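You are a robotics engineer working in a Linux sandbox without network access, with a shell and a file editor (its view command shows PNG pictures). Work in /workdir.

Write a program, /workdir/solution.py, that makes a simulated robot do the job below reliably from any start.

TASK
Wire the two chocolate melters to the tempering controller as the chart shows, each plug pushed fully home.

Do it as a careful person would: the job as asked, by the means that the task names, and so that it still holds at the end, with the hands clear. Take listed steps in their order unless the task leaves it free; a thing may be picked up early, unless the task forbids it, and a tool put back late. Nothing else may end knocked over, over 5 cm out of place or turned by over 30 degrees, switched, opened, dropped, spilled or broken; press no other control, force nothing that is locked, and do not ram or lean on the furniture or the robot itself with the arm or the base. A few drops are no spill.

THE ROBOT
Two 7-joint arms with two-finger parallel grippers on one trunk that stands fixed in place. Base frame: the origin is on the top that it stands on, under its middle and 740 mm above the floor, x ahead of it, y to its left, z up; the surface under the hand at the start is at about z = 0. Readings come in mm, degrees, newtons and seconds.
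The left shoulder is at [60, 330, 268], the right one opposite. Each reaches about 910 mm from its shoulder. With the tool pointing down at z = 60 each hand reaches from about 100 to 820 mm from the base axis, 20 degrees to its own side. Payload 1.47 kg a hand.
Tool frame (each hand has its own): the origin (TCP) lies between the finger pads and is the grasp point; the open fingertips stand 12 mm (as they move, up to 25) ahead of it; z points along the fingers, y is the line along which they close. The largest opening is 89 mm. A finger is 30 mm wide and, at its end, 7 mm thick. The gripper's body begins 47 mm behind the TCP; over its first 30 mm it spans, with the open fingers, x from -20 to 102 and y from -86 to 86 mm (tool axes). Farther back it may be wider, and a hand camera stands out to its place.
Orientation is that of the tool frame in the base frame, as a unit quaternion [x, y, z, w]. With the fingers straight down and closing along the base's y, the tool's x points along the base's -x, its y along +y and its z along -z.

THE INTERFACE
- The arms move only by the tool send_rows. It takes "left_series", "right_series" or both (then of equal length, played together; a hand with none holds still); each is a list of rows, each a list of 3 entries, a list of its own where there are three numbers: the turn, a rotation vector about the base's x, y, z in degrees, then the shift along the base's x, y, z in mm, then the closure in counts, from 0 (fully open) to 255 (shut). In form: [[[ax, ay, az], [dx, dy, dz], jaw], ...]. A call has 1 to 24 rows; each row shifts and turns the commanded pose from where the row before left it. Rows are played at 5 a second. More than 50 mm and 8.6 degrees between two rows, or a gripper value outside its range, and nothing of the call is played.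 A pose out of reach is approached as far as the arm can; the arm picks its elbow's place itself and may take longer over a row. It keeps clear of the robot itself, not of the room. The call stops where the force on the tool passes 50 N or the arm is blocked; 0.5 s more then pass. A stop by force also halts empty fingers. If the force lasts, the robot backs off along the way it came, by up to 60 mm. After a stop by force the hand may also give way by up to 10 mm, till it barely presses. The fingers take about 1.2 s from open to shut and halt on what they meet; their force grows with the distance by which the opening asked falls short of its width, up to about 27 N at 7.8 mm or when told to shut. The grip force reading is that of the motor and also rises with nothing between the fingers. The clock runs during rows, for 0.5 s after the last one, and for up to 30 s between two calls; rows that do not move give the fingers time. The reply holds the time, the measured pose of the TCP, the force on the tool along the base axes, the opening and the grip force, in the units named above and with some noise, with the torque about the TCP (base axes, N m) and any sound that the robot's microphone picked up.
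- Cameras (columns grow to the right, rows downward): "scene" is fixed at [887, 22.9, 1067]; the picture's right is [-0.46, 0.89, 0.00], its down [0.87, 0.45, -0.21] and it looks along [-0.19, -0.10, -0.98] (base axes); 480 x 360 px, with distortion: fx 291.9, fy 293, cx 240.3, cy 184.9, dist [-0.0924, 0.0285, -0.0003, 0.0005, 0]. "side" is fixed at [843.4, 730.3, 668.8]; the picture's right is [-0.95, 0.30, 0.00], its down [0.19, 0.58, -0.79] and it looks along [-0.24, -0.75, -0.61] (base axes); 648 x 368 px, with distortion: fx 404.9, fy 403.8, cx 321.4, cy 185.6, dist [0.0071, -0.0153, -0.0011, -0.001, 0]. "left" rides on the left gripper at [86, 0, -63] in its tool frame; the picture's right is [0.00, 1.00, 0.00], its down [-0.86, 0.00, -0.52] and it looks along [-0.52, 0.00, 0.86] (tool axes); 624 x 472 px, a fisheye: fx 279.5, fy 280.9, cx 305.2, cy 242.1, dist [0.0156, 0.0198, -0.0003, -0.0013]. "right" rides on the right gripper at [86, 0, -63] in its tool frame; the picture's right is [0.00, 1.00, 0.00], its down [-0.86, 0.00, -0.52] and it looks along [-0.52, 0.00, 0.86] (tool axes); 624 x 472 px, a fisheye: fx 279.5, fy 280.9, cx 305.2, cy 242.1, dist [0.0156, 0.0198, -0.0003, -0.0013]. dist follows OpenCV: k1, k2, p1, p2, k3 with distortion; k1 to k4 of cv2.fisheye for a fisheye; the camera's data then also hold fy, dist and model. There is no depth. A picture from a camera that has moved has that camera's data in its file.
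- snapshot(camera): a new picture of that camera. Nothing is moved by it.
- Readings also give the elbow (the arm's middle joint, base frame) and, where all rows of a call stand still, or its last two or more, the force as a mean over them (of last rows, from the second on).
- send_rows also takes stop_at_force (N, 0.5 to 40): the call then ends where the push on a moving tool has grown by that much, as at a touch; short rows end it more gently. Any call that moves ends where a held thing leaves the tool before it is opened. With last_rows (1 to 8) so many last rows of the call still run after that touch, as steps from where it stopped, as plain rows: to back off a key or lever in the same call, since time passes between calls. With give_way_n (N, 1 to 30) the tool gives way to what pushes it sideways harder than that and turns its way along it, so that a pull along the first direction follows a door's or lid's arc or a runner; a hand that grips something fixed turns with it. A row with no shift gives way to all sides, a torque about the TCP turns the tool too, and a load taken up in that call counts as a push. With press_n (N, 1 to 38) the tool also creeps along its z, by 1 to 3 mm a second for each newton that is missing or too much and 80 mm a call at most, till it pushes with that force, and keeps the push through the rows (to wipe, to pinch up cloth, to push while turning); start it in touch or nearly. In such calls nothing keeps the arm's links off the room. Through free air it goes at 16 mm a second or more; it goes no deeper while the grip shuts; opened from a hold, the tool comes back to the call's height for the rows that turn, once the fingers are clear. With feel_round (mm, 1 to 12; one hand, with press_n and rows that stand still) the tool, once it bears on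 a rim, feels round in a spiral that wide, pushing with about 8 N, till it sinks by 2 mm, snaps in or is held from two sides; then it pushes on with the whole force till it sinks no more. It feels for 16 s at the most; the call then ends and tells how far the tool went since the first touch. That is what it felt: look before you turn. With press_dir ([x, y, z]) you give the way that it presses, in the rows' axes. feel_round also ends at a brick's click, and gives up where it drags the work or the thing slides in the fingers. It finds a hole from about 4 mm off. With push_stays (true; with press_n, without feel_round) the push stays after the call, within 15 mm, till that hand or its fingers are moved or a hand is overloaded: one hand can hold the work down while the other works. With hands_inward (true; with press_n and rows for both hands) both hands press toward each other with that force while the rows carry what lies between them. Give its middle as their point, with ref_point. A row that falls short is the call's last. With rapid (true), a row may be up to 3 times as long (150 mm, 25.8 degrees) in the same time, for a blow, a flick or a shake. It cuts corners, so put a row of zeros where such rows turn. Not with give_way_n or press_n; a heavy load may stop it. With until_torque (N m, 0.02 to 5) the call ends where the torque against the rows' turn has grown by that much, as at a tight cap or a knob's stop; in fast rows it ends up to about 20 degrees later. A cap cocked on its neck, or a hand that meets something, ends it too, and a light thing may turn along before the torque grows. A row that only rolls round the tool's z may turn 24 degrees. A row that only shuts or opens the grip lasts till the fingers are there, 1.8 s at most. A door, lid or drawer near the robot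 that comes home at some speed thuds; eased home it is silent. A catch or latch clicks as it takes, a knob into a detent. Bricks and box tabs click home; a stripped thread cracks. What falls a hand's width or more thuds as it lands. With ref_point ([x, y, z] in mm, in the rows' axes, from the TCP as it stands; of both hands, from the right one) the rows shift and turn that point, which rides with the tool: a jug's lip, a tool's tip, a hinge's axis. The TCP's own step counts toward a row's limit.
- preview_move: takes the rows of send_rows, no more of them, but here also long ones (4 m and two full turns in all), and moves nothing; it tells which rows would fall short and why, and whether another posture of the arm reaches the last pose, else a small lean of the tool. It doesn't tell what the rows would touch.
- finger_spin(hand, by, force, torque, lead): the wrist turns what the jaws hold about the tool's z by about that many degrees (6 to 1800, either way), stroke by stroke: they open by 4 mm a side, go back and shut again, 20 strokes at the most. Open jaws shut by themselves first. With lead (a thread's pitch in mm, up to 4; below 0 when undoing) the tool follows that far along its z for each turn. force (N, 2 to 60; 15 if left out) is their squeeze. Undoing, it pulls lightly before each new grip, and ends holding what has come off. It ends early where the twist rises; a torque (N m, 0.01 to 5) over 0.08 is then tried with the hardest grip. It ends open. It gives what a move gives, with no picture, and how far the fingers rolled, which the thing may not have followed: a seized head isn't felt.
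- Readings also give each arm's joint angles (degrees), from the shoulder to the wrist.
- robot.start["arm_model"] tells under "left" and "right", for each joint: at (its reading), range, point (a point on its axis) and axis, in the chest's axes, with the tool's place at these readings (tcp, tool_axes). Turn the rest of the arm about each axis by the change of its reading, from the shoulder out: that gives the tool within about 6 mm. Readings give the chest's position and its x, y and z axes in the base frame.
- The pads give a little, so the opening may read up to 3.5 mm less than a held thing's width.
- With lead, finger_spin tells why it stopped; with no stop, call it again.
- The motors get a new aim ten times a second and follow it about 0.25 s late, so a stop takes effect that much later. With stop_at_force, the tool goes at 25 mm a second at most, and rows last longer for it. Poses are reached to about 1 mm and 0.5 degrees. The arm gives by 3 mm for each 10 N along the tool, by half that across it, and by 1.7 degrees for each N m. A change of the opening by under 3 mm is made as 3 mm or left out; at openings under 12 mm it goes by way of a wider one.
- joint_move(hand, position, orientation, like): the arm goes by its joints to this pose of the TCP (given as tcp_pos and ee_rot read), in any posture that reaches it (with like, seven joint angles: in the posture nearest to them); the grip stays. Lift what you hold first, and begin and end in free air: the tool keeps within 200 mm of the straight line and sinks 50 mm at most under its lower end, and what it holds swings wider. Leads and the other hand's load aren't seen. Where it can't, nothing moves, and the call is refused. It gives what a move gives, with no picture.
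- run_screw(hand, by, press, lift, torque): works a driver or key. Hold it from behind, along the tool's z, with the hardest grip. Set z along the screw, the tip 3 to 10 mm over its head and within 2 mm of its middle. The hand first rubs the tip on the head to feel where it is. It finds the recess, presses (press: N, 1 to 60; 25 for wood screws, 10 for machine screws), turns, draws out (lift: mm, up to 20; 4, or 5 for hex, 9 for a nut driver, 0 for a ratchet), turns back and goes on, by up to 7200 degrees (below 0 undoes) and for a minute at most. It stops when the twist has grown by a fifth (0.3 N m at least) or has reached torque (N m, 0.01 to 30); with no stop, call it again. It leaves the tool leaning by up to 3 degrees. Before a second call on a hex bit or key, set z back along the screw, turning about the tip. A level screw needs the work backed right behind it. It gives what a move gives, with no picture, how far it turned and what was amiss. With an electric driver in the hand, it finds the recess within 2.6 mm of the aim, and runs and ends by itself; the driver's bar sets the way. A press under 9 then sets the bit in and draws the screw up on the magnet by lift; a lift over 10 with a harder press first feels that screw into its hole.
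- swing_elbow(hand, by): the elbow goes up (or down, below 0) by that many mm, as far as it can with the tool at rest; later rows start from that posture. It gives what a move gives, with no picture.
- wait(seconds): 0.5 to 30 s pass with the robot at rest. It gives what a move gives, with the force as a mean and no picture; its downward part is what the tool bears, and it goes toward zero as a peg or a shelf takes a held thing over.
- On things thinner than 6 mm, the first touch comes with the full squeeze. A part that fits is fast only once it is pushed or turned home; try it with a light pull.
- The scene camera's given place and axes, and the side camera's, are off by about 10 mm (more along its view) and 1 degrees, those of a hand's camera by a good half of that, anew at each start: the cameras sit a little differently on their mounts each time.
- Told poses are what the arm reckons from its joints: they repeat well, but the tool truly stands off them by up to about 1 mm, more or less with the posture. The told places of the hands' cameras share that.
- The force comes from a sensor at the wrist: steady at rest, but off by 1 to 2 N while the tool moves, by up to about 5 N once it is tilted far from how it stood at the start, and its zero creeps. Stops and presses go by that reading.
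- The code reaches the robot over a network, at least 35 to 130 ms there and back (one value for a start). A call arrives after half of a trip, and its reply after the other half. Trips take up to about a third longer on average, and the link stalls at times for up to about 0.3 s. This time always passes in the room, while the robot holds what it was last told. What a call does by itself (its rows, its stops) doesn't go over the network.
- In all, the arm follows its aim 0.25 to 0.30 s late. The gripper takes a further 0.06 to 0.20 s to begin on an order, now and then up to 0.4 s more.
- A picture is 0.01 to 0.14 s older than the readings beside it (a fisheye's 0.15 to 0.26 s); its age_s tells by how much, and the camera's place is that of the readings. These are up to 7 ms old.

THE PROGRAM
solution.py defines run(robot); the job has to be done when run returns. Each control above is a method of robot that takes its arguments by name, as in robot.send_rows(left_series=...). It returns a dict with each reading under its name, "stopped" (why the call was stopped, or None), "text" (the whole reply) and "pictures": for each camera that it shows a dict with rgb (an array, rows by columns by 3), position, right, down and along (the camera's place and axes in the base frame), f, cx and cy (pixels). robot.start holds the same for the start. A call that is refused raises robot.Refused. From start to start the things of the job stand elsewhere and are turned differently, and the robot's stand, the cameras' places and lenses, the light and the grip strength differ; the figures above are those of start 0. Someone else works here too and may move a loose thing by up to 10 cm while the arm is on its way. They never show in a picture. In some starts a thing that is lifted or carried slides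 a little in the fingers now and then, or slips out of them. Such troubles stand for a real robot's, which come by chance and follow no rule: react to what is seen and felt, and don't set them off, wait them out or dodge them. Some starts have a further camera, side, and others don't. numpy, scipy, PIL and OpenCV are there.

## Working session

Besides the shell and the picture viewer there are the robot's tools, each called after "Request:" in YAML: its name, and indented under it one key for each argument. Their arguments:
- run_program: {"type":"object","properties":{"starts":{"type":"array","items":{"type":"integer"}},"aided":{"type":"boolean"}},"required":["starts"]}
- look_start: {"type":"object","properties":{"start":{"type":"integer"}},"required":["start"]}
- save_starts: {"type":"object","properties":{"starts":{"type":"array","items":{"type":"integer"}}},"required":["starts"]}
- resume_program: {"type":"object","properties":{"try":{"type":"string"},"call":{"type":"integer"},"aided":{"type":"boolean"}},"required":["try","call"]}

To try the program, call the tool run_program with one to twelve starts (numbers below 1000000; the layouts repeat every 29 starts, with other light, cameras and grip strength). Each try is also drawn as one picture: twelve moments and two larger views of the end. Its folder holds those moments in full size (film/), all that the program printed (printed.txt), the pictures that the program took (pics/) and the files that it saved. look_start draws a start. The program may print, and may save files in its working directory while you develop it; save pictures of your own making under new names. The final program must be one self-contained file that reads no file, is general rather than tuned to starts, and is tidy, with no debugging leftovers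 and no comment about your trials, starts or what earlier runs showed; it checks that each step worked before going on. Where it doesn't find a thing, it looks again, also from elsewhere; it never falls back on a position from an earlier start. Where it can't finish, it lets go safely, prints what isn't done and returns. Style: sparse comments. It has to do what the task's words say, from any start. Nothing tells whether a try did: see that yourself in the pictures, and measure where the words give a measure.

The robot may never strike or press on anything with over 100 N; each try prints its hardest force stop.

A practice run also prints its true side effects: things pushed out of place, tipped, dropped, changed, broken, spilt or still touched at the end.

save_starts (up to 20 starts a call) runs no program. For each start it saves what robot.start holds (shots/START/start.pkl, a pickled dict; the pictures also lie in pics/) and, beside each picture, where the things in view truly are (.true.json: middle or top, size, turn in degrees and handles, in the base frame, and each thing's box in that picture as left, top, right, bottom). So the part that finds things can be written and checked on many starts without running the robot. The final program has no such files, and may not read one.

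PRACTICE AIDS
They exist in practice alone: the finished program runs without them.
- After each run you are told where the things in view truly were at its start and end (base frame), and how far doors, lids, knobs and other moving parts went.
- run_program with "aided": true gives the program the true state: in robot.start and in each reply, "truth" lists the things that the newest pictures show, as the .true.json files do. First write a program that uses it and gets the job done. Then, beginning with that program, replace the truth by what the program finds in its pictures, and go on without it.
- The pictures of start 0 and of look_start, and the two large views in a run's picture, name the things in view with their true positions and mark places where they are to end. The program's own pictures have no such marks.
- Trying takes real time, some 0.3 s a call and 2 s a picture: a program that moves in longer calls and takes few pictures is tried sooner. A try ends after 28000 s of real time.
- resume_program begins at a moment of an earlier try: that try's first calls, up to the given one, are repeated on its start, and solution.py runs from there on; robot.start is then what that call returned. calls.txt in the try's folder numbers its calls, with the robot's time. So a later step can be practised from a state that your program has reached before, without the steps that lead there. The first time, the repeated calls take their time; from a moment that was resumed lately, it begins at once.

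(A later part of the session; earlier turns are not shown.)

```bash
cd /workdir; cat src/job.py | head -330
```

```text
# ---------------------------------------------------------------- planning

@dataclass(frozen=True)
class Grip:
    """How a hand takes a plug: how far behind its front, with what lean, how far turned off its axis,
    and how far it then rolls about that axis toward its own shoulder."""
    hand: Hand
    back: float = 23.0
    lean: float = 3.0
    skew: float = 0.0
    roll: float = 0.0

    def pose(self, plug):
        lean = np.radians(self.lean)
        tips = plug.height - PLUGS[plug.colour]["radius"] + 1.3
        z = tips + FINGER_REACH * np.cos(lean) + FINGER_HALF_WIDTH * abs(np.sin(lean))
        point, yaw = plug.along(self.back)
        return np.r_[point[:2], z], tool_down(yaw + self.skew, self.lean)

    def lifted(self, plug, height=CARRY_Z):
        p, R = self.pose(plug)
        return p + (height - plug.height) * UP, R

    def way_down(self, plug):
        p, R = self.pose(plug)
        above = p - 80 * R[:, 2]
        way = [(above + 80 * UP, R), (above, R), (p, R)]
        return way if self.hand.room.hand_gap([(above, R)]) < 40 else way[1:]

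    def rolled(self, plug, height=SOCKET_Z):
        p, R = self.pose(plug)
        spin = turn(-heading(plug.pose[2]) * np.radians(self.roll) * self.hand.outward)
        return plug.at(0) + spin @ (p - plug.at(0)) + (height - plug.height) * UP, spin @ R

    def behind(self, plug):
        """Fingers round the boot of a plug in a socket, to push on the rear of its body."""
        p, R = self.rolled(plug)
        return p + (BODY + FINGER_HALF_WIDTH + 2 - self.back) * heading(plug.pose[2]) + 8 * R[:, 2], R

    def tip(self, plug):
        """The end of the gripped plug's pin, in the tool's frame."""
        p, R = self.pose(plug)
        return (plug.at(-PLUGS[plug.colour]["pin"]) - p) @ R

    def opening(self, plug):
        skew = np.radians(self.skew)
        return 12 + 2 * PLUGS[plug.colour]["radius"] / abs(np.cos(skew)) + 2 * FINGER_HALF_WIDTH * abs(np.tan(skew))

    def meets(self, cords, plug):
        """Which points of other cords lie under or between the fingers on their way down."""
        p, R = self.pose(plug)
        x, y, _ = np.abs((cords - p) @ R).T
        return (x < FINGER_HALF_WIDTH + 2) & (y < self.opening(plug) / 2 + 8)

    def is_clean(self, cords, plug):
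        return np.count_nonzero(self.meets(cords, plug)) <= 5


@dataclass
class Plan:
    """A grip and the postures to start it from, best first. The plug goes to the socket, or is let go at `end`."""
    grip: Grip
    postures: np.ndarray
    gap: float
    end: tuple = None
    dragged: bool = False


class Planner:
    """Finds grips and postures for bringing a plug into one socket; grips that have failed count against."""

    def __init__(self, scene, socket, failed):
        self.scene, self.socket, self.room, self.failed = scene, socket, scene.room, failed
        self.holds = {hand: self.find_holds(hand) for hand in scene.hands}
        self.grips = self.rank(Grip(hand, back, lean, 0, roll) for hand, back, lean, roll
                               in itertools.product(scene.hands, (23, 29, 18), (3, 10, -8), (0, 18, -15, 30, -28)))
        self.fits, self.reaches = {}, {}

    def rank(self, grips, back=23):
        costs = [(1.5 * abs(grip.back - back) + 0.8 * abs(grip.lean - 3) + abs(grip.roll) / 2
                  + abs(wrap(2 * grip.skew)) / 2 + 35 * (abs(grip.skew) > 90) + 15 * self.failed.count(grip), grip)
                 for grip in grips]
        return sorted(costs, key=lambda entry: entry[0])

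    def find_holds(self, hand):
        """Postures in which shut fingers press on the box behind the socket: above it, on it, their gap and cost."""
        name, index = self.socket
        box, pose, found = BOXES[name], self.scene.boxes[name], [(np.zeros((0, 7)),) * 2 + (np.zeros(0),) * 2]
        for offset, roll, spin in itertools.product((0, -35, 35, -70, 70), (0, 20, 40), (0, 90, 180)):
            along = box["sockets"][index] + offset
            R = turn(heading(pose[2]) * np.radians(-hand.outward * roll)) @ tool_down(pose[2] + spin * hand.outward)
            corner = np.abs(R[2, :2]) @ [FINGER_HALF_WIDTH, 7]
            p = place([-box["rim"], along, box["height"] + corner], pose) - FINGER_REACH * R[:, 2]
            body = p + HAND_POINTS[HAND_POINTS[:, 2] < -10] @ R.T
            if abs(along) < box["width"] - 25 and block_gaps(body, self.room.boxes).min() > 8:
                postures = hand.arm.postures(p + 60 * UP, R, hand.q)
                above, down, gaps = hand.follow(postures, [(p + 60 * UP, R), (p, R)], hand.room_gap)
                some = slice(None, None, 1 + len(gaps) // 8)
                found.append((above[some], down[some], gaps[some], np.full(len(gaps), abs(offset) / 12 + roll / 20)[some]))
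        return [np.concatenate(part) for part in zip(*found)]

    def hold_gaps(self, hand, Q):
        """The room that each hold of the other hand has, for each posture of this one."""
        above, down, gaps, _ = self.holds[hand.other]
        return np.minimum(np.minimum(hand.arm_gaps(Q, above), hand.arm_gaps(Q, down)), gaps)

    def way_in(self, grip):
        """Over the other leads, down in front of the socket, and home."""
        pin = PLUGS[socket_colour(self.socket)]["pin"]
        return [grip.rolled(self.scene.seat(self.socket, out), height)
                for out, height in ((pin + 24, CARRY_Z), (pin + 9, SOCKET_Z), (0, SOCKET_Z))]

    def fits_socket(self, grip):
        if grip not in self.fits:
            hand, way = grip.hand, self.way_in(grip)
            self.fits[grip] = False
            if len(self.holds[hand.other][0]) and self.room.hand_gap(way) > 2:
                end = hand.follow(hand.arm.postures(*way[1], hand.q), way[1:], hand.room_gap)[1]
                self.fits[grip] = len(end) and self.hold_gaps(hand, end).max() > LEAST_GAP
        return self.fits[grip]

    def carry(self, grip, plug, end):
        """The way of a plug from the table to a pose, round any corner of a box; None if there is none."""
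        start = grip.lifted(plug)
        if self.room.hand_gap([grip.pose(plug), start], grip.tip(plug)) < 3:
            return None
        via = (start[0] + end[0]) / 2 + 70 * heading(self.scene.seat(self.socket).pose[2])
        ways = [start, end], [start, (via, turn(turn_between(start[1], end[1]) / 2) @ start[1]), end]
        return next((way for way in ways if self.room.hand_gap(way, grip.tip(plug)) > 3), None)

    def best_grip(self, path_of):
        """The best grip and postures for a path that ends at the socket; the plain grip wins if it has room."""
        best = (-np.inf, None)
        for cost, grip in self.grips:
            if best[0] > 42 - cost:
                break
            hand, path = grip.hand, self.fits_socket(grip) and path_of(grip)
            if not path:
                continue
            Q, end, gaps = hand.follow(hand.arm.postures(*path[0], hand.q), path, hand.room_gap)
            if len(Q):
                holds = self.hold_gaps(hand, end)
                hold = (worth(holds) - self.holds[hand.other][3]).argmax(1)
                gaps = np.minimum(gaps, holds[np.arange(len(Q)), hold])
                merits = hand.merit(Q, gaps) + hand.merit(end, gaps) - cost - self.holds[hand.other][3][hold]
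                order = [k for k in np.argsort(-merits) if gaps[k] > LEAST_GAP]
                if order and merits[order[0]] > best[0]:
                    best = merits[order[0]], Plan(grip, Q[order], gaps[order[0]])
        return best[1]

    def takes(self, grip, plug):
        """The postures over a plug from which the hand gets down to it, the roomiest first, and their gaps."""
        key, hand, path = (replace(grip, roll=0), plug), grip.hand, grip.way_down(plug)
        if key not in self.reaches:
            Q, gaps = np.zeros((0, 7)), np.zeros(0)
            if hand.arm.may_reach(*path[-1]) and self.room.hand_gap(path) > 4:
                Q, _, gaps = hand.follow(hand.arm.postures(*path[0], hand.q), path, hand.room_gap)
            self.reaches[key] = Q, gaps
        return self.reaches[key]

    def insertion(self, plug, cords):
        def path_of(grip):
            if grip.is_clean(cords, plug) and len(self.takes(grip, plug)[0]):
                way_in = self.way_in(grip)
                carry = self.carry(grip, plug, way_in[0])
                return carry and grip.way_down(plug) + carry + way_in[1:]

        return self.best_grip(path_of)

    def second_push(self):
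        def path_of(grip):
            p, R = grip.behind(self.scene.seat(self.socket, 7))
            return [(p + 140 * UP, R), (p, R), grip.behind(self.scene.seat(self.socket))]

        return self.best_grip(path_of)

    def in_cord_reach(self, point, used=TAIL):
        """Whether a point of the lead, so far from its loose plug's front, can get there from a seated mate."""
        mate = self.scene.mate(self.socket)
        span = np.linalg.norm(point - self.scene.seat(mate).at(TAIL))
        return mate not in self.scene.entered or span < 0.7 * (CORD_LENGTH + TAIL - used)

    def spot_cost(self, spot, cords):
        """A good place for a plug is clear of cords and boxes and lies before the socket, facing it."""
        seat = self.scene.seat(self.socket)
        out, along, _ = place(spot.at(0) - seat.at(0), [0, 0, -seat.pose[2]])
        return spot.crowding(cords, 30) + np.hypot(2 * (out - 50), along) / 33 + abs(wrap(spot.pose[2] - seat.pose[2])) / 17

    def spots(self, cords):
        """Places on the table to lay the plug, the best first."""
        seat = self.scene.seat(self.socket)
        poses = place(grid(np.arange(-15, 190, 20), np.arange(-240, 241, 20), [0]).reshape(-1, 3), seat.pose)
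        spots = [Plug(seat.colour, np.r_[pose[:2], seat.pose[2] + yaw], PLUGS[seat.colour]["radius"])
                 for pose in poses for yaw in (0, -35, 35, -70, 70, 180)]
        return sorted((spot for spot in spots if self.box_gap(spot) > 30 and self.in_cord_reach(spot.at(TAIL))),
                      key=lambda spot: self.spot_cost(spot, cords))

    def box_gap(self, plug):
        return block_gaps(plug.at(np.array([0, 20, 55])), self.room.boxes).min()

    def table_grips(self, plug):
        hands = sorted(self.scene.hands, key=lambda hand: -hand.outward * plug.pose[1])
        ways = itertools.product((3, -8, 18, -18, 30, -30, -45), (0, -20, 20, -40, 40), (0, 180), (14, 26, 4, -3))
        return self.rank((Grip(hand, back, lean, skew + flip) for lean, skew, flip, back in ways for hand in hands), 14)

    def shift(self, plug, cords, spots, least, serves=bool):
        """A way to lay an awkward plug on a spot that serves. Taken askew, it comes to lie along the fingers."""
        for _, grip in self.table_grips(plug):
            if not (grip.is_clean(cords, plug) and (self.takes(grip, plug)[1] > least).any()):
                continue
            hand = grip.hand
            for spot, lean in itertools.product(spots, dict.fromkeys((grip.lean, 3, -8, -18))):
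                laying = replace(grip, lean=lean, skew=180 * round(grip.skew / 180))
                p, R = laying.pose(spot)
                down = p + 22 * abs(np.sin(np.radians(grip.lean - lean))) * UP, R
                carry = (serves(spot) and (self.takes(laying, spot)[1] > least).any() and self.room.hand_gap([down]) > 8
                         and self.carry(grip, plug, (down[0] + (CARRY_Z - spot.height) * UP, R)))
                if carry:
                    Q, _, gaps = hand.follow(self.takes(grip, plug)[0], grip.way_down(plug) + carry + [down], hand.room_gap)
                    if (gaps > least).any():
                        return Plan(grip, Q[np.argsort(-hand.merit(Q, gaps))], gaps.max(), down)
        return None

    def drag(self, plug, cords):
        """A way to pull a plug that cannot be taken cleanly to a better place, by its cord or by its body."""
        def grip_cost(grip):
            return (np.count_nonzero(grip.meets(cords, plug)) + abs(grip.lean - 3) / 4 + abs(wrap(2 * grip.skew)) / 8
                    + grip.back / 20 + 2 * max(plug.along(grip.back)[0][2] - 8, 0)
                    + 10 * sum(bad.back == grip.back for bad in self.failed if bad))

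        def pull_cost(grip, offset):
            end = plug.moved(offset, grip.back)
            met = np.any([grip.meets(cords - offset * share, plug) for share in np.linspace(0, 1, 6)], 0)
            return (self.spot_cost(end, cords) + max(70 - self.box_gap(end), 0) / 2 + np.linalg.norm(offset) / 30
                    + np.count_nonzero(met & (cords[:, 2] > 8)) / 3 + 60 * (np.linalg.norm(end.at(0) - plug.at(0)) < 25))

        on_cord = itertools.product(self.scene.hands, TAIL + 6 * np.arange(3, len(plug.cord) - 2, 3), (3, -15, 18, -30, 30), (0, 180))
        grips = sorted([grip for _, grip in self.table_grips(plug)] + [Grip(*way) for way in on_cord], key=grip_cost)
        grips = itertools.islice((grip for grip in grips if len(self.takes(grip, plug)[0])), 25)
        offsets = [length * heading(yaw) for length in (40, 70, 100, 140) for yaw in range(0, 360, 30)]
        costs = {grip: grip_cost(grip) - worth(self.takes(grip, plug)[1].max()) / 2 for grip in grips}
        for grip, offset in sorted(itertools.product(costs, offsets), key=lambda way: costs[way[0]] + pull_cost(*way)):
            hand, (p, R) = grip.hand, grip.pose(plug)
            pull = [(p, R), (p + offset, R)]
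            if self.in_cord_reach(p + offset, grip.back) and self.room.hand_gap(pull) > 4:
                Q, _, gaps = hand.follow(self.takes(grip, plug)[0], grip.way_down(plug) + pull, hand.room_gap)
                if len(Q):
                    return Plan(grip, Q[np.argsort(-hand.merit(Q, gaps))], gaps.max(), pull[1], dragged=True)
        return None

    def plan(self, plug, cords):
        """Straight to the socket if that has room; else to a spot from which it has, or at least nearer to one."""
        @functools.cache
        def onward_gap(spot):
            onward = self.insertion(spot, cords)
            return onward.gap if onward else 0

        direct = self.insertion(plug, cords)
        if direct and direct.gap > GOOD_GAP:
            return direct
        spots = self.spots(cords)
        plan = (self.shift(plug, cords, spots[:120], GOOD_GAP, lambda spot: onward_gap(spot) > GOOD_GAP + 3) or direct
                or self.shift(plug, cords, spots[:120], LEAST_GAP, lambda spot: onward_gap(spot) > LEAST_GAP + 3))
        goal = None if plan else next((spot for spot in spots[:300] if onward_gap(spot) > LEAST_GAP + 3), None)
        if goal:
            away = {spot: np.linalg.norm(spot.at(0) - goal.at(0)) + 30 * spot.crowding(cords, 30)
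                    for spot in spots if spot.pose[2] == goal.pose[2]}
            nearer = [spot for spot in sorted(away, key=away.get) if away[spot] < 0.7 * np.linalg.norm(plug.at(0) - goal.at(0))]
            plan = self.shift(plug, cords, nearer, GOOD_GAP) or self.shift(plug, cords, nearer, LEAST_GAP)
        return plan or self.drag(plug, cords)

    def slide(self, grip, plug, cords, end):
        """Where to slide the gripped plug first, out from under other cords, and its way from there to `end`."""
        def cost(offset):
            met = np.any([grip.meets(cords - offset * share, plug) for share in np.linspace(0, 1, 5)], 0)
            return plug.moved(offset).crowding(cords, 14) + met.sum() / 2 + np.linalg.norm(offset) / 15

        hand = grip.hand
        offsets = place(grid(np.arange(-60, 46, 15), np.arange(-45, 46, 15), [0]).reshape(-1, 3), [0, 0, plug.pose[2]])
        for offset in sorted(offsets, key=cost):
            slid = plug.moved(offset)
            low, onward = [grip.pose(plug), grip.lifted(slid, plug.height + 5)], self.carry(grip, slid, end)
            if (onward and self.room.hand_gap(low, grip.tip(plug)) > 3
                    and len(hand.follow(hand.q[None], low + onward, hand.room_gap)[0])):
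                return slid, onward
        return plug, self.carry(grip, plug, end) or [grip.lifted(plug), end]


# ---------------------------------------------------------------- the job

class Job:
    def __init__(self, robot):
        self.link, self.room = Link(robot), Room()
        self.hands = left, right = [Hand(self.link, self.room, side) for side in ("left", "right")]
        left.other, right.other = right, left
        self.scene = Scene(self.hands, self.room)
        self.failed = collections.defaultdict(list)     # for each socket the grips of the tries that failed
        self.turns, self.socket, self.grip = collections.Counter(), None, None

    def run(self):
        for hand in self.hands:
            hand.go(np.r_[hand.pos[:2] + [40, 0], 470])
        self.scene.get_bearings()
        while True:
            self.scene.survey()
            self.socket, self.grip = self.next_socket(), None
            if self.socket is None:
                return
            self.turns[self.socket] += 1
            debug("==", self.socket, self.link.state["time_s"])  #DBG
            planner = Planner(self.scene, self.socket, self.failed[self.socket])
            try:
                if self.socket in self.scene.entered:
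                    self.push_again(planner)
                else:
                    self.move_plug(planner)
            except Trouble as trouble:
                print("%s, socket %d: %s" % (self.socket[0], self.socket[1] + 1, trouble))
                self.failed[self.socket].append(self.grip)
                self.let_go()

    def next_socket(self):
        """Finish what is begun; else take the lead whose plugs the loops of the others would lie on."""
        scene = self.scene

        def covers(lead, other):
            ends = np.array([scene.seat(socket).at(TAIL) for socket in lead])
            radius, yaw = np.linalg.norm(ends[1] - ends[0]) / 2, scene.boxes["controller"][2]
            loop = block([*ends.mean(0)[:2], yaw], [0, 0, 0], [CORD_LENGTH / 2 - 0.57 * radius, radius, 99])
            return sum(np.clip(1 - block_gaps(scene.plugs[socket].at(BODY), [loop]) / 70, 0, 1)
```

```bash
cd /workdir; cat src/job.py | tail -n +331
```

```text
                       for socket in other if scene.plugs.get(socket))

        def rank(entry):
            lead, socket, mate = entry
            others = [other for other in scene.leads if other != lead and not set(other) <= scene.entered]
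            span = np.linalg.norm(scene.seat(socket).at(0) - scene.plugs[mate].at(0)) if scene.plugs.get(mate) else 0
            return (len(self.failed[socket]) // 3, socket not in scene.entered, self.socket not in lead,
                    mate not in scene.entered, sum(covers(lead, other) - covers(other, lead) for other in others),
                    len(self.failed[socket]) // 2, socket != self.socket, -span)

        wanted = [(lead, socket, mate) for lead in scene.leads for socket, mate in (lead, lead[::-1])
                  if socket not in scene.home & scene.entered and self.turns[socket] < 14
                  and (socket in scene.entered or scene.plugs.get(socket))]
        return min(wanted, key=rank)[1] if wanted else None

    def move_plug(self, planner):
        """Bring the socket's plug home, or to a better place to take it from."""
        scene = self.scene
        plug, cords = scene.cords_round(self.socket)
        if plug.crowding(cords, 45) > 2:
            scene.plugs[self.socket] = scene.look_down_on(plug)
            plug, cords = scene.cords_round(self.socket)
        plan = planner.plan(plug, cords)
        if plan is None:
            raise Trouble("the %s plug cannot be reached" % plug.colour)
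        grip, hand = self.begin(plan, plan.grip.opening(plug))
        debug_plan(self, plan, plug, cords)  #DBG
        hand.move(*grip.way_down(plug)[-2])
        if grip.back <= TAIL:
            plug = scene.look_again(hand, plug)
        pull = min(5 + len(planner.failed), 9)
        if plan.dragged:
            self.drag(plug, plan.end[0], pull)
        else:
            self.carry(planner, plug, cords, plan.end, pull)

    def drag(self, plug, end, pull):
        self.failed[self.socket].append(self.grip)      # so that another drag, if one is needed, is a different one
        hand = self.grip.hand
        self.close_on(plug, 6)
        debug("  dragging", hand.width, hand.pos)  #DBG
        if hand.width < 1:
            raise Trouble("the fingers closed on nothing")
        hand.go(hand.pos + 6 * UP)
        hand.go(end + 6 * UP, mm=5, stop_at_force=pull)
        self.lay_down(np.r_[hand.pos[:2], end[2]], hand.rot)

    def carry(self, planner, plug, cords, end, pull):
        grip, hand = self.grip, self.grip.hand
        self.close_on(plug, 3.5)
        if not self.holds_plug(hand):
            raise Trouble("the fingers closed to %.1f mm, not on the plug alone" % hand.width)
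        over = (end[0] + (CARRY_Z - plug.height) * UP, end[1]) if end else planner.way_in(grip)[0]
        slid, way = planner.slide(grip, plug, cords, over)
        debug("  slide", place(slid.at(0) - plug.at(0), [0, 0, -plug.pose[2]])[:2], plug.crowding(cords, 14), slid.crowding(cords, 14), len(way))  #DBG
        if (slid.pose != plug.pose).any():
            hand.move(*grip.lifted(plug, plug.height + 5))
            hand.move(*grip.lifted(slid, plug.height + 5), mm=5, stop_at_force=pull)
        try:
            for pose in way:
                hand.move(*pose, mm=10, stop_at_force=pull)
            if end:
                self.lay_down(*end)
            else:
                self.insert(planner)
        except Trouble:
            self.give_back(slid, cords)
            raise

    def begin(self, plan, opening):
        self.grip, hand = plan.grip, plan.grip.hand
        self.scene.park(hand.other)
        hand.set_opening(opening)
        hand.travel(plan.postures)
        return self.grip, hand

    def close_on(self, plug, leeway):
        """Go down, by no more than `leeway` short of the table, and shut the fingers. For a cord, feel for the table."""
        hand, (p, R) = self.grip.hand, self.grip.pose(plug)
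        hand.move(p - 32 * R[:, 2], R, mm=25)
        if hand.go(p - 4 * UP * (self.grip.back > TAIL), R, mm=5, stop_at_force=6):
            if hand.pos[2] > p[2] + leeway:
                raise Trouble("the fingers met something over the plug")
            hand.go(hand.pos + 0.7 * UP)
        hand.set_opening(0)
        hand.rest()

    def holds_plug(self, hand):
        return hand.jaw == 255 and -3 < hand.width - 2 * PLUGS[socket_colour(self.socket)]["radius"] < 1.5

    def lay_down(self, p, R):
        hand = self.grip.hand
        hand.go(p + UP, R, mm=5, stop_at_force=4)
        hand.set_opening(hand.width + 12)
        hand.rise()

    def give_back(self, plug, cords):
        """After a failed try, lay a plug that is still in the hand on a clear place on the way back."""
        grip, hand = self.grip, self.grip.hand
        self.lift_holder(hand.other)
        if self.socket in self.scene.entered or not self.holds_plug(hand):
            return
        seat = self.scene.seat(self.socket)
        if np.linalg.norm(hand.pos - grip.rolled(seat)[0]) < 35:
            hand.go(hand.pos + 20 * heading(seat.pose[2]), mm=5, stop_at_force=15)
            hand.go(hand.pos + (CARRY_Z - SOCKET_Z) * UP, mm=10, stop_at_force=5)
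        yaw = bearing(hand.rot[:, 0]) - grip.skew
        here = np.r_[(hand.pos - grip.back * heading(yaw))[:2], plug.pose[2] + wrap(yaw - plug.pose[2])]
        spots = [Plug(plug.colour, pose, plug.height) for pose in np.linspace(here, plug.pose, 12)[2:]]
        spot = min((spot for spot in spots if spot is spots[-1] or self.room.hand_gap([grip.pose(spot)], grip.tip(spot)) > 8),
                   key=lambda spot: spot.crowding(cords, 26) + np.linalg.norm((spot.pose - here)[:2]) / 20)
        hand.go(*grip.lifted(spot), mm=10, stop_at_force=6)
        self.lay_down(np.r_[hand.pos[:2], grip.pose(spot)[0][2]], hand.rot)

    def insert(self, planner):
        hand, seat = self.grip.hand, self.scene.seat(self.socket)
        _, ready, home = planner.way_in(self.grip)
        hand.move(*ready, mm=10, stop_at_force=6)
        self.hold_box(hand.other, planner)
        hand.tare()
        self.link.snapped = False
        self.scene.home.discard(self.socket)
        self.find_hole(hand, seat, ready, home[0])
        self.scene.begun.add(self.socket)
        self.scene.entered.add(self.socket)
        self.push(hand, home[0], 5)
        if not self.link.snapped:
            self.push_from_behind(hand)
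        self.leave(hand)

    def push_again(self, planner):
        plan = planner.second_push()
        if plan is None:
            raise Trouble("the plug in the socket cannot be reached")
        grip, hand = self.begin(plan, 26)
        p, R = grip.behind(self.scene.seat(self.socket, 7))
        hand.move(p + 45 * UP, R)
        hand.move(p, R, mm=5, stop_at_force=5)
        self.hold_box(hand.other, planner)
        hand.tare()
        self.link.snapped = False
        self.push_from_behind(hand)
        self.leave(hand)

    def hold_box(self, hand, planner):
        above, _, _, costs = planner.holds[hand]
        gaps = planner.hold_gaps(hand.other, hand.other.q[None])[0]
        if gaps.max() < LEAST_GAP:
            raise Trouble("there is no room to hold the box")
        merits = np.where(gaps >= LEAST_GAP, hand.merit(above, gaps) - costs, -np.inf)
        debug("  hold", gaps[merits.argmax()].round(), gaps.max().round(), costs[merits.argmax()])  #DBG
        hand.set_opening(0)
        hand.travel(above[np.argsort(-merits)[:np.isfinite(merits).sum()]])
        top = hand.pos - 60 * UP
        hand.move(top + 18 * UP, mm=20)
        hand.tare()
        if not hand.go(top - 10 * UP, mm=2.5, stop_at_force=4) or abs(hand.pos[2] - top[2]) > 6:
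            raise Trouble("the box is not under the holding hand")
        for _ in range(12):
            if hand.force[2] > HOLD_FORCE - 5:
                return
            self.link.bear({hand: HOLD_FORCE * UP})
        raise Trouble("the box could not be held")

    def find_hole(self, hand, seat, ready, home):
        """Bring the pin into the socket's hole, feeling round for it where it meets the face."""
        out, pin = heading(seat.pose[2]), PLUGS[seat.colour]["pin"]
        side = np.cross(UP, out)
        for offset in (0 * UP, 5 * UP, -5 * UP, 5 * side, -5 * side):
            if offset.any():
                hand.go(hand.pos + 10 * out, mm=5)
                hand.go(ready[0] + offset, ready[1], mm=5)
                hand.rest()
            if not self.holds_plug(hand):
                raise Trouble("the plug slipped out of the fingers")
            hand.go(home + offset - 3 * out, ready[1], mm=3, stop_at_force=3)
            touch = (hand.pos - home) @ out
            debug("  touch", touch, pin)  #DBG
            if self.link.snapped or touch < pin - 4:
                return
            hand.rest(3, press_n=6, press_dir=(-out).tolist(), feel_round=7)
            left = (hand.pos - home) @ out
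            debug("  felt", left, place(hand.pos - home, [0, 0, -seat.pose[2]]))  #DBG
            if self.link.snapped or left < min(touch - 2.5, pin) or left < min(touch - 1.8, pin - 2.8):
                return
        raise Trouble("the socket's hole was not found")

    def push(self, hand, home, overrun):
        """Push straight in, against the other hand, until the plug snaps home; tells whether the full force was reached."""
        out, push = heading(self.scene.seat(self.socket).pose[2]), 0.0
        for step in range(30):
            push, left = hand.force @ out, (hand.pos - home) @ out
            if self.link.snapped or push > FULL_PUSH or left < -overrun:
                break
            astray = hand.pos - home - left * out
            righting = np.clip(astray * [1, 1, 2.2], [-4, -4, -9], [4, 4, 9])
            wanted = 8 if abs(astray[2]) > 2.8 and step < 4 else min(push + 8, FULL_PUSH + 4)
            if self.link.bear({hand: wanted * out + righting, hand.other: HOLD_FORCE * UP - 0.45 * push * out}):
                break
        debug("  pushed", self.link.snapped, push, left, hand.force, hand.other.force)  #DBG
        for _ in range(5):
            if np.linalg.norm(hand.force) < 3.5:
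                break
            self.link.bear({hand: 0 * UP, hand.other: HOLD_FORCE * UP}, 25)
        return push > FULL_PUSH

    def push_from_behind(self, hand):
        """Where the plug slides in the fingers, take it by its boot and push on the rear of its body."""
        plug, out = PLUGS[socket_colour(self.socket)], 7
        for _ in range(4):
            hand.set_opening(26)
            hand.go(*self.grip.behind(self.scene.seat(self.socket, out)), mm=5, stop_at_force=6)
            hand.set_opening(0)
            hand.rest()
            debug("  boot", out, hand.width)  #DBG
            if plug["cord"] + 1.5 < hand.width < 2 * plug["radius"] - 2:
                break
            out += 5 if hand.width > plug["radius"] else -5
        else:
            raise Trouble("the plug's boot was not found")
        full = self.push(hand, self.grip.behind(self.scene.seat(self.socket))[0], 12)
        if not (self.link.snapped or full):
            raise Trouble("the plug did not go home")

    def leave(self, hand):
        self.scene.home.add(self.socket)
        hand.set_opening(26)
        hand.go(hand.pos + 4 * heading(self.scene.seat(self.socket).pose[2]) + 12 * UP, mm=7)
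        self.lift_holder(hand.other)
        hand.rise()

    def lift_holder(self, hand):
        if hand.pos[2] < CLEAR_Z and hand.jaw == 255:
            hand.go(hand.pos + 75 * UP, mm=20)
            self.scene.park(hand)

    def let_go(self):
        """Free both hands, without letting anything fall, and take them up."""
        if self.grip:
            hand = self.grip.hand
            self.lift_holder(hand.other)
            down = np.r_[hand.pos[:2], 33], hand.rot
            if hand.jaw == 255 and hand.width > 8 and self.socket not in self.scene.entered:
                hand.go(*down, mm=5, stop_at_force=4)
            hand.set_opening(max(26, hand.width + 12))
            hand.rise()


def run(robot):
    job = Job(robot)
    debug_start(job)  #DBG
    try:
        job.run()
    except Trouble as trouble:
        print("Stopped:", trouble)
    if not job.scene.leads:
        print("Not done: nothing is wired.")
    for name, index in itertools.chain(*job.scene.leads):
        if (name, index) not in job.scene.home & job.scene.entered:
            print("Not done: no plug is home in socket %d of the %s." % (index + 1, name))
    debug_end(job)  #DBG
```

```bash
cd /workdir; cat src/motion.py src/view.py
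```

```text
# ---------------------------------------------------------------- moving the arms

class Trouble(Exception):
    """A step did not work out."""


def worth(gaps):
    """Room counts in full only up to a point."""
    return np.minimum(gaps, 25) + 0.15 * np.clip(gaps - 25, 0, 20)


class Room:
    """What the arms keep clear of. Wide blocks stand in for the chart and the boxes until they are found."""

    def __init__(self):
        self.pole = block([0, 0, 0], [0, 0, 600], [45, 45, 600])
        self.chart = [block([250, 0, 0], [0, 0, 190], [85, 380, 190]), block([75, 0, 0], [0, 0, 190], [90, 160, 190])]
        self.boxes = [block([470, 0, 0], [0, 0, 65], [130, 480, 65])]
        self.middle = 0.0

    def set_chart(self, pose, doubt):
        self.chart = [block(pose, [-12, 0, 238], np.array([6, 210, 151]) + doubt, -CHART_LEAN)]

    def set_boxes(self, poses):
        self.boxes = [box_block(name, pose) for name, pose in poses.items()]
        self.middle = poses["controller"][1]

    def gap(self, balls, radii):
        """Least distance from the chart, the camera's pole and the wall on the right."""
        wall = balls[..., 1] - self.middle + WALL_DISTANCE
        return (np.minimum(block_gaps(balls, self.chart + [self.pole]), wall) - radii).min(-1)

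    def box_gap(self, balls, radii):
        return (block_gaps(balls, self.boxes) - radii).min(-1)

    def hand_gap(self, poses, tip=np.zeros(3)):
        """Least distance of a hand and a held tip from the boxes, and of its body from the leads, along a path."""
        outline = np.vstack([HAND_POINTS, tip])
        points = np.array([p + outline @ R.T for p, R in along_path(poses)])
        return min(block_gaps(points, self.boxes).min(), 4 * (points[:, outline[:, 2] < -45, 2].min() - 25))


class Link:
    """Calls the robot, and keeps its last readings and whether a plug was heard to snap in."""

    def __init__(self, robot):
        self.robot, self.state, self.snapped = robot, robot.start, False

    def call(self, name, **arguments):
        try:
            self.state = getattr(self.robot, name)(**arguments)
        except self.robot.Refused as refusal:
            raise Trouble("%s was refused: %s" % (name, refusal))
        self.snapped |= any(line.startswith("heard") and "snap" in line for line in self.state["text"].splitlines())
        debug_call(self, name, arguments)  #DBG
        return self.state["stopped"]

    def bear(self, forces, most=12.0):
        """Move each hand against its own give, so that it comes nearer to feeling the force asked for it."""
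        series = {}
        for hand, force in forces.items():
            excess = 0.75 * (hand.force - force)
            shift = hand.arm.give(hand.q) @ excess / max(1, np.linalg.norm(excess) / most)
            series[hand.side + "_series"] = [hand.row(shift), hand.row()]
        return self.call("send_rows", **series)


class Hand:
    def __init__(self, link, room, side):
        self.link, self.room, self.side = link, room, side
        self.arm = Arm(link.robot.start, side)
        self.outward = -self.arm.inward
        self.mount = np.zeros(6)
        self.jaw, self.zero = 0, np.zeros(3)
        self.other = None

    pos = property(lambda self: np.array(self.link.state[self.side + "_tcp_pos"]))
    rot = property(lambda self: Rotation.from_quat(self.link.state[self.side + "_ee_rot"]).as_matrix())
    q = property(lambda self: np.radians(self.link.state[self.side + "_joint angles"]))
    force = property(lambda self: np.array(self.link.state[self.side + "_wrist_force"]) - self.zero)
    width = property(lambda self: self.link.state[self.side + "_width"])

    def row(self, shift=np.zeros(3), vec=np.zeros(3)):
        return [np.degrees(vec).tolist(), shift.tolist(), self.jaw]

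    def send(self, rows, **options):
        return self.link.call("send_rows", **{self.side + "_series": rows}, **options)

    def rest(self, count=2, **options):
        return self.send([self.row()] * count, **options)

    def tare(self):
        self.rest()
        self.zero = self.zero + self.force

    def set_opening(self, width):
        jaw = 255 if width == 0 else int(np.clip(155 + (35 - width) * 2.85, 0, 255))
        if jaw != self.jaw:
            self.jaw = jaw
            self.rest(1)

    def go(self, p, R=None, mm=40.0, **options):
        """A straight move; tells why it was stopped, if it was."""
        p0, R0 = self.pos, self.rot
        R = R0 if R is None else R
        n = len(pose_steps(p0, R0, p, R, mm))
        for first in range(0, n, 24):
            stopped = self.send([self.row((p - p0) / n, turn_between(R0, R) / n)] * min(24, n - first), **options)
            if stopped:
                return stopped
        return None

    def move(self, p, R=None, **options):
        """A straight move that has to get there."""
        stopped = self.go(p, R, **options)
        if not stopped and np.linalg.norm(self.pos - p) > 3:
            stopped = self.rest() or self.go(p, R, **options)
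        if stopped or np.linalg.norm(self.pos - p) > 4:
            raise Trouble("the %s hand did not get to %s: %s" % (self.side, np.round(p), stopped or "out of reach"))

    def rise(self):
        """Go up until a cord that is caught on a finger would pull, and work such a cord off."""
        self.go(self.pos + 6 * UP)
        start, across = self.pos, self.rot[:, 1] * [1, 1, 0]
        for sideways in (20, -20, 45, -45, 0):
            if not self.go(np.r_[self.pos[:2], max(CLEAR_Z, start[2])], mm=10, stop_at_force=4):
                return
            debug("  caught", self.pos, self.force)  #DBG
            low = np.r_[start[:2], np.clip(self.pos[2] - 25, start[2], max(start[2], 95))]
            self.go(low, mm=10, stop_at_force=4)
            self.set_opening(55)
            self.go(low + sideways * across, mm=5, stop_at_force=3)
        raise Trouble("a cord is caught on the %s hand" % self.side)

    def room_gap(self, Q):
        """Least distance of the arm from the things of the room, for each posture; the hand may be at a box."""
        balls, radii, n = self.arm.balls(Q), self.arm.radii, len(LINK_BALLS)
        return np.minimum(self.room.gap(balls, radii), self.room.box_gap(balls[:, :n], radii[:n]))

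    def arm_gaps(self, Q, others):
        """Least distance between this arm in each posture and the other one in each of its."""
        mine, theirs = self.arm.balls(Q)[:, UPPER_ARM:], self.other.arm.balls(others)[:, UPPER_ARM:]
        radii = self.arm.radii[UPPER_ARM:]
        d = cdist(mine.reshape(-1, 3), theirs.reshape(-1, 3)).reshape(len(Q), len(radii), len(others), -1)
        return (d - radii[:, None, None] - radii).min((1, 3))

    def free_gap(self, Q):
        """Least distance from anything, the table and the leads on it included."""
        balls, radii = self.arm.balls(Q), self.arm.radii
        return np.minimum.reduce([self.room.gap(balls, radii), self.room.box_gap(balls, radii),
                                  (balls[..., 2] - radii).min(1) - 35, self.arm_gaps(Q, self.other.q[None])[:, 0]])

    def follow(self, Q, poses, gap):
        """The postures that get through the poses by rows: as they begin and end, and their least gap."""
        end, least = Q, np.full(len(Q), np.inf)
        for p, R in along_path(poses):
            if len(Q):
                end, there = self.arm.solve(end, p, R)
                least = np.minimum(least, gap(end))
                keep = there & (least > LEAST_GAP)
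                Q, end, least = Q[keep], end[keep], least[keep]
        return Q, end, least

    def way_margin(self, way):
        """Worst lack of room along joint moves; more room is wanted the farther from their ends."""
        Q = np.vstack([np.linspace(a, b, 2 + int(np.abs(b - a).max() / 0.06)) for a, b in zip(way, way[1:])])
        gaps = self.free_gap(Q)
        run = np.r_[0, np.cumsum(np.abs(np.diff(Q[:, :6], axis=0)).max(1))]
        wanted = np.minimum(np.minimum(gaps[0] + 30 * run, gaps[-1] + 30 * (run[-1] - run)), 45)
        return (45 * (gaps - wanted) / np.maximum(wanted, 10)).min()

    def find_way(self, goal):
        start, rng = self.q, np.random.default_rng(0)
        way = [start, goal]
        best = self.way_margin(way)
        for attempt in range(600):
            if best > -5 - attempt / 40:
                break
            spread = (0.15 + attempt / 800) * np.array([1, 0.6, 1, 0.6, 0.6, 0.6, 0.3])
            if attempt % 3 == 2 and len(way) > 2:
                vias = way[1:-1] + rng.normal(0, 0.3, (len(way) - 2, 7)) * spread
            else:
                shares = rng.random((1, 1)) if attempt % 3 else np.array([[0.1], [0.9]])
                vias = start + (goal - start) * shares + rng.normal(0, 1, (len(shares), 7)) * spread
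            trial = [start, *np.clip(vias, self.arm.low, self.arm.high), goal]
            margin = self.way_margin(trial)
            if margin > best:
                best, way = margin, trial
        debug("   way", self.side, len(way), attempt, round(best), np.degrees(goal).round())  #DBG
        return way if best > -22 else None

    def travel(self, goals):
        """Joint moves to the first of the postures with a free way, short enough to stay on that way."""
        way = next(filter(None, map(self.find_way, goals[:3])), None)
        if way is None:
            raise Trouble("no free way for the %s arm" % self.side)
        for a, b in zip(way, way[1:]):
            for q in np.linspace(a, b, 2 + int(np.abs(b - a).max() / 0.9))[1:]:
                p, R = self.arm.pose(q)
                stopped = self.link.call("joint_move", hand=self.side, position=p.tolist(), like=np.degrees(q).tolist(),
                                         orientation=Rotation.from_matrix(R).as_quat().tolist())
                if stopped:
                    raise Trouble("the %s arm was stopped: %s" % (self.side, stopped))

    def merit(self, Q, gaps):
        """Room, a short way and joints off their limits."""
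        limit = np.minimum(Q - self.arm.low, self.arm.high - Q).min(1)
        return worth(gaps) - 3 * np.abs(Q - self.q)[:, :6].max(1) - 60 * np.maximum(0.25 - limit, 0)

    def reach(self, p, R):
        """Travel to a pose in free air, or to one a little higher or farther out if that has more room."""
        for least, offset in itertools.product((25, LEAST_GAP), ([0, 0, 0], [0, 0, 40], [-20, 60, 40], [-40, 120, 70])):
            Q = self.arm.postures(np.add(p, np.multiply(offset, [1, self.outward, 1])), R, self.q)
            gaps = self.free_gap(Q) if len(Q) else np.zeros(0)
            if (gaps > least).any():
                Q, gaps = Q[gaps > least], gaps[gaps > least]
                return self.travel(Q[np.argsort(-self.merit(Q, gaps))])
        raise Trouble("the %s arm has no room at %s" % (self.side, np.round(p)))

    def look(self):
        self.link.call("wait", seconds=0.5)
        return View(self.link.robot.snapshot(camera=self.side)["pictures"][self.side], self.mount)
# ---------------------------------------------------------------- pictures

def chroma(rgb, colour):
    """How much each pixel has of the colour of the red or the yellow parts, and its highest and lowest channel."""
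    r, g, b = np.moveaxis(rgb, -1, 0)
    if colour == "red":
        return np.maximum(r - np.maximum(g, b) - 1.5 * np.maximum(g - b - 15, 0), 0), r, np.minimum(g, b)
    return np.maximum(np.minimum(r, g) - b - 1.5 * np.maximum(r - 1.3 * g, 0), 0), np.maximum(r, g), b


def tint_map(rgb, colour):
    """About 0.5 on things of the colour."""
    amount, high, _ = chroma(rgb, colour)
    return amount / (high + 70)


def lead_map(rgb, colour):
    """1 on slim things of the colour, also where glare washes them out, and 0 on wide surfaces."""
    amount, high, low = chroma(rgb, colour)
    share = amount / np.minimum(high + 70, 1.2 * (255 - low) + 40)
    ground = cv2.blur(cv2.morphologyEx(cv2.blur(share, (3, 3)), cv2.MORPH_OPEN, np.ones((41, 41))), (9, 9))
    return np.clip((share - ground) / 0.36, 0, 1)


class View:
    """A hand camera's picture. `mount` corrects the camera: shift (mm) and turn (degrees) in its own axes."""

    def __init__(self, pic, mount):
        self.pic = pic
        self.rgb = pic["rgb"].astype(np.float32)
        self.tints = {colour: tint_map(self.rgb, colour) for colour in PLUGS}
        self.leads = {colour: lead_map(self.rgb, colour) for colour in PLUGS}
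        self.told_axes = Rotation.from_matrix(np.array([pic["right"], pic["down"], pic["along"]])).as_matrix()
        self.set_mount(mount)

    def set_mount(self, mount):
        self.pos = np.array(self.pic["position"]) + mount[:3] @ self.told_axes
        self.axes = turn(np.radians(mount[3:6])) @ self.told_axes

    def project(self, points):
        pic, d = self.pic, self.pic["dist"]
        c = (points - self.pos) @ self.axes.T
        r = np.hypot(c[..., 0], c[..., 1]) + 1e-9
        angle = np.minimum(np.arctan2(r, c[..., 2]), 1.5)
        s = angle ** 2
        k = angle * (1 + s * (d[0] + s * (d[1] + s * (d[2] + s * d[3])))) / r
        return np.stack([pic["f"] * c[..., 0] * k + pic["cx"], pic["fy"] * c[..., 1] * k + pic["cy"]], -1)

    def sees(self, points):
        u, v = np.moveaxis(self.project(points), -1, 0)
        rows, cols = self.rgb.shape[:2]
        in_circle = np.hypot(u - self.pic["cx"], v - self.pic["cy"]) < 1.08 * self.pic["f"]
        return (u > 2) & (u < cols - 3) & (v > 2) & (v < rows - 3) & in_circle

    def sees_past_fingers(self, points):
        return self.sees(points) & (self.project(points)[..., 1] < self.pic["cy"] + 0.15 * self.pic["f"])

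    def hidden(self, points, blocks):
        """Which points lie in or behind one of the blocks."""
        sights = points + np.multiply.outer(np.linspace(0, 0.8, 50), self.pos - points)
        return block_gaps(sights, blocks).min(0) < 4

    def sample(self, image, points):
        pixels = self.project(points)
        return ndimage.map_coordinates(image, [pixels[..., 1], pixels[..., 0]], order=1)

    def tint(self, colour, points):
        return self.sample(self.tints[colour], points)

    def lead(self, colour, points):
        return self.sample(self.leads[colour], points)

    def colours(self, points):
        return np.stack([self.sample(self.rgb[..., k], points) for k in range(3)], -1)

    def onto_level(self, points, z):
        """Where the sight lines through the points meet a level plane."""
        rays = points - self.pos
        return self.pos + rays * (z - self.pos[2]) / rays[..., 2:]
```

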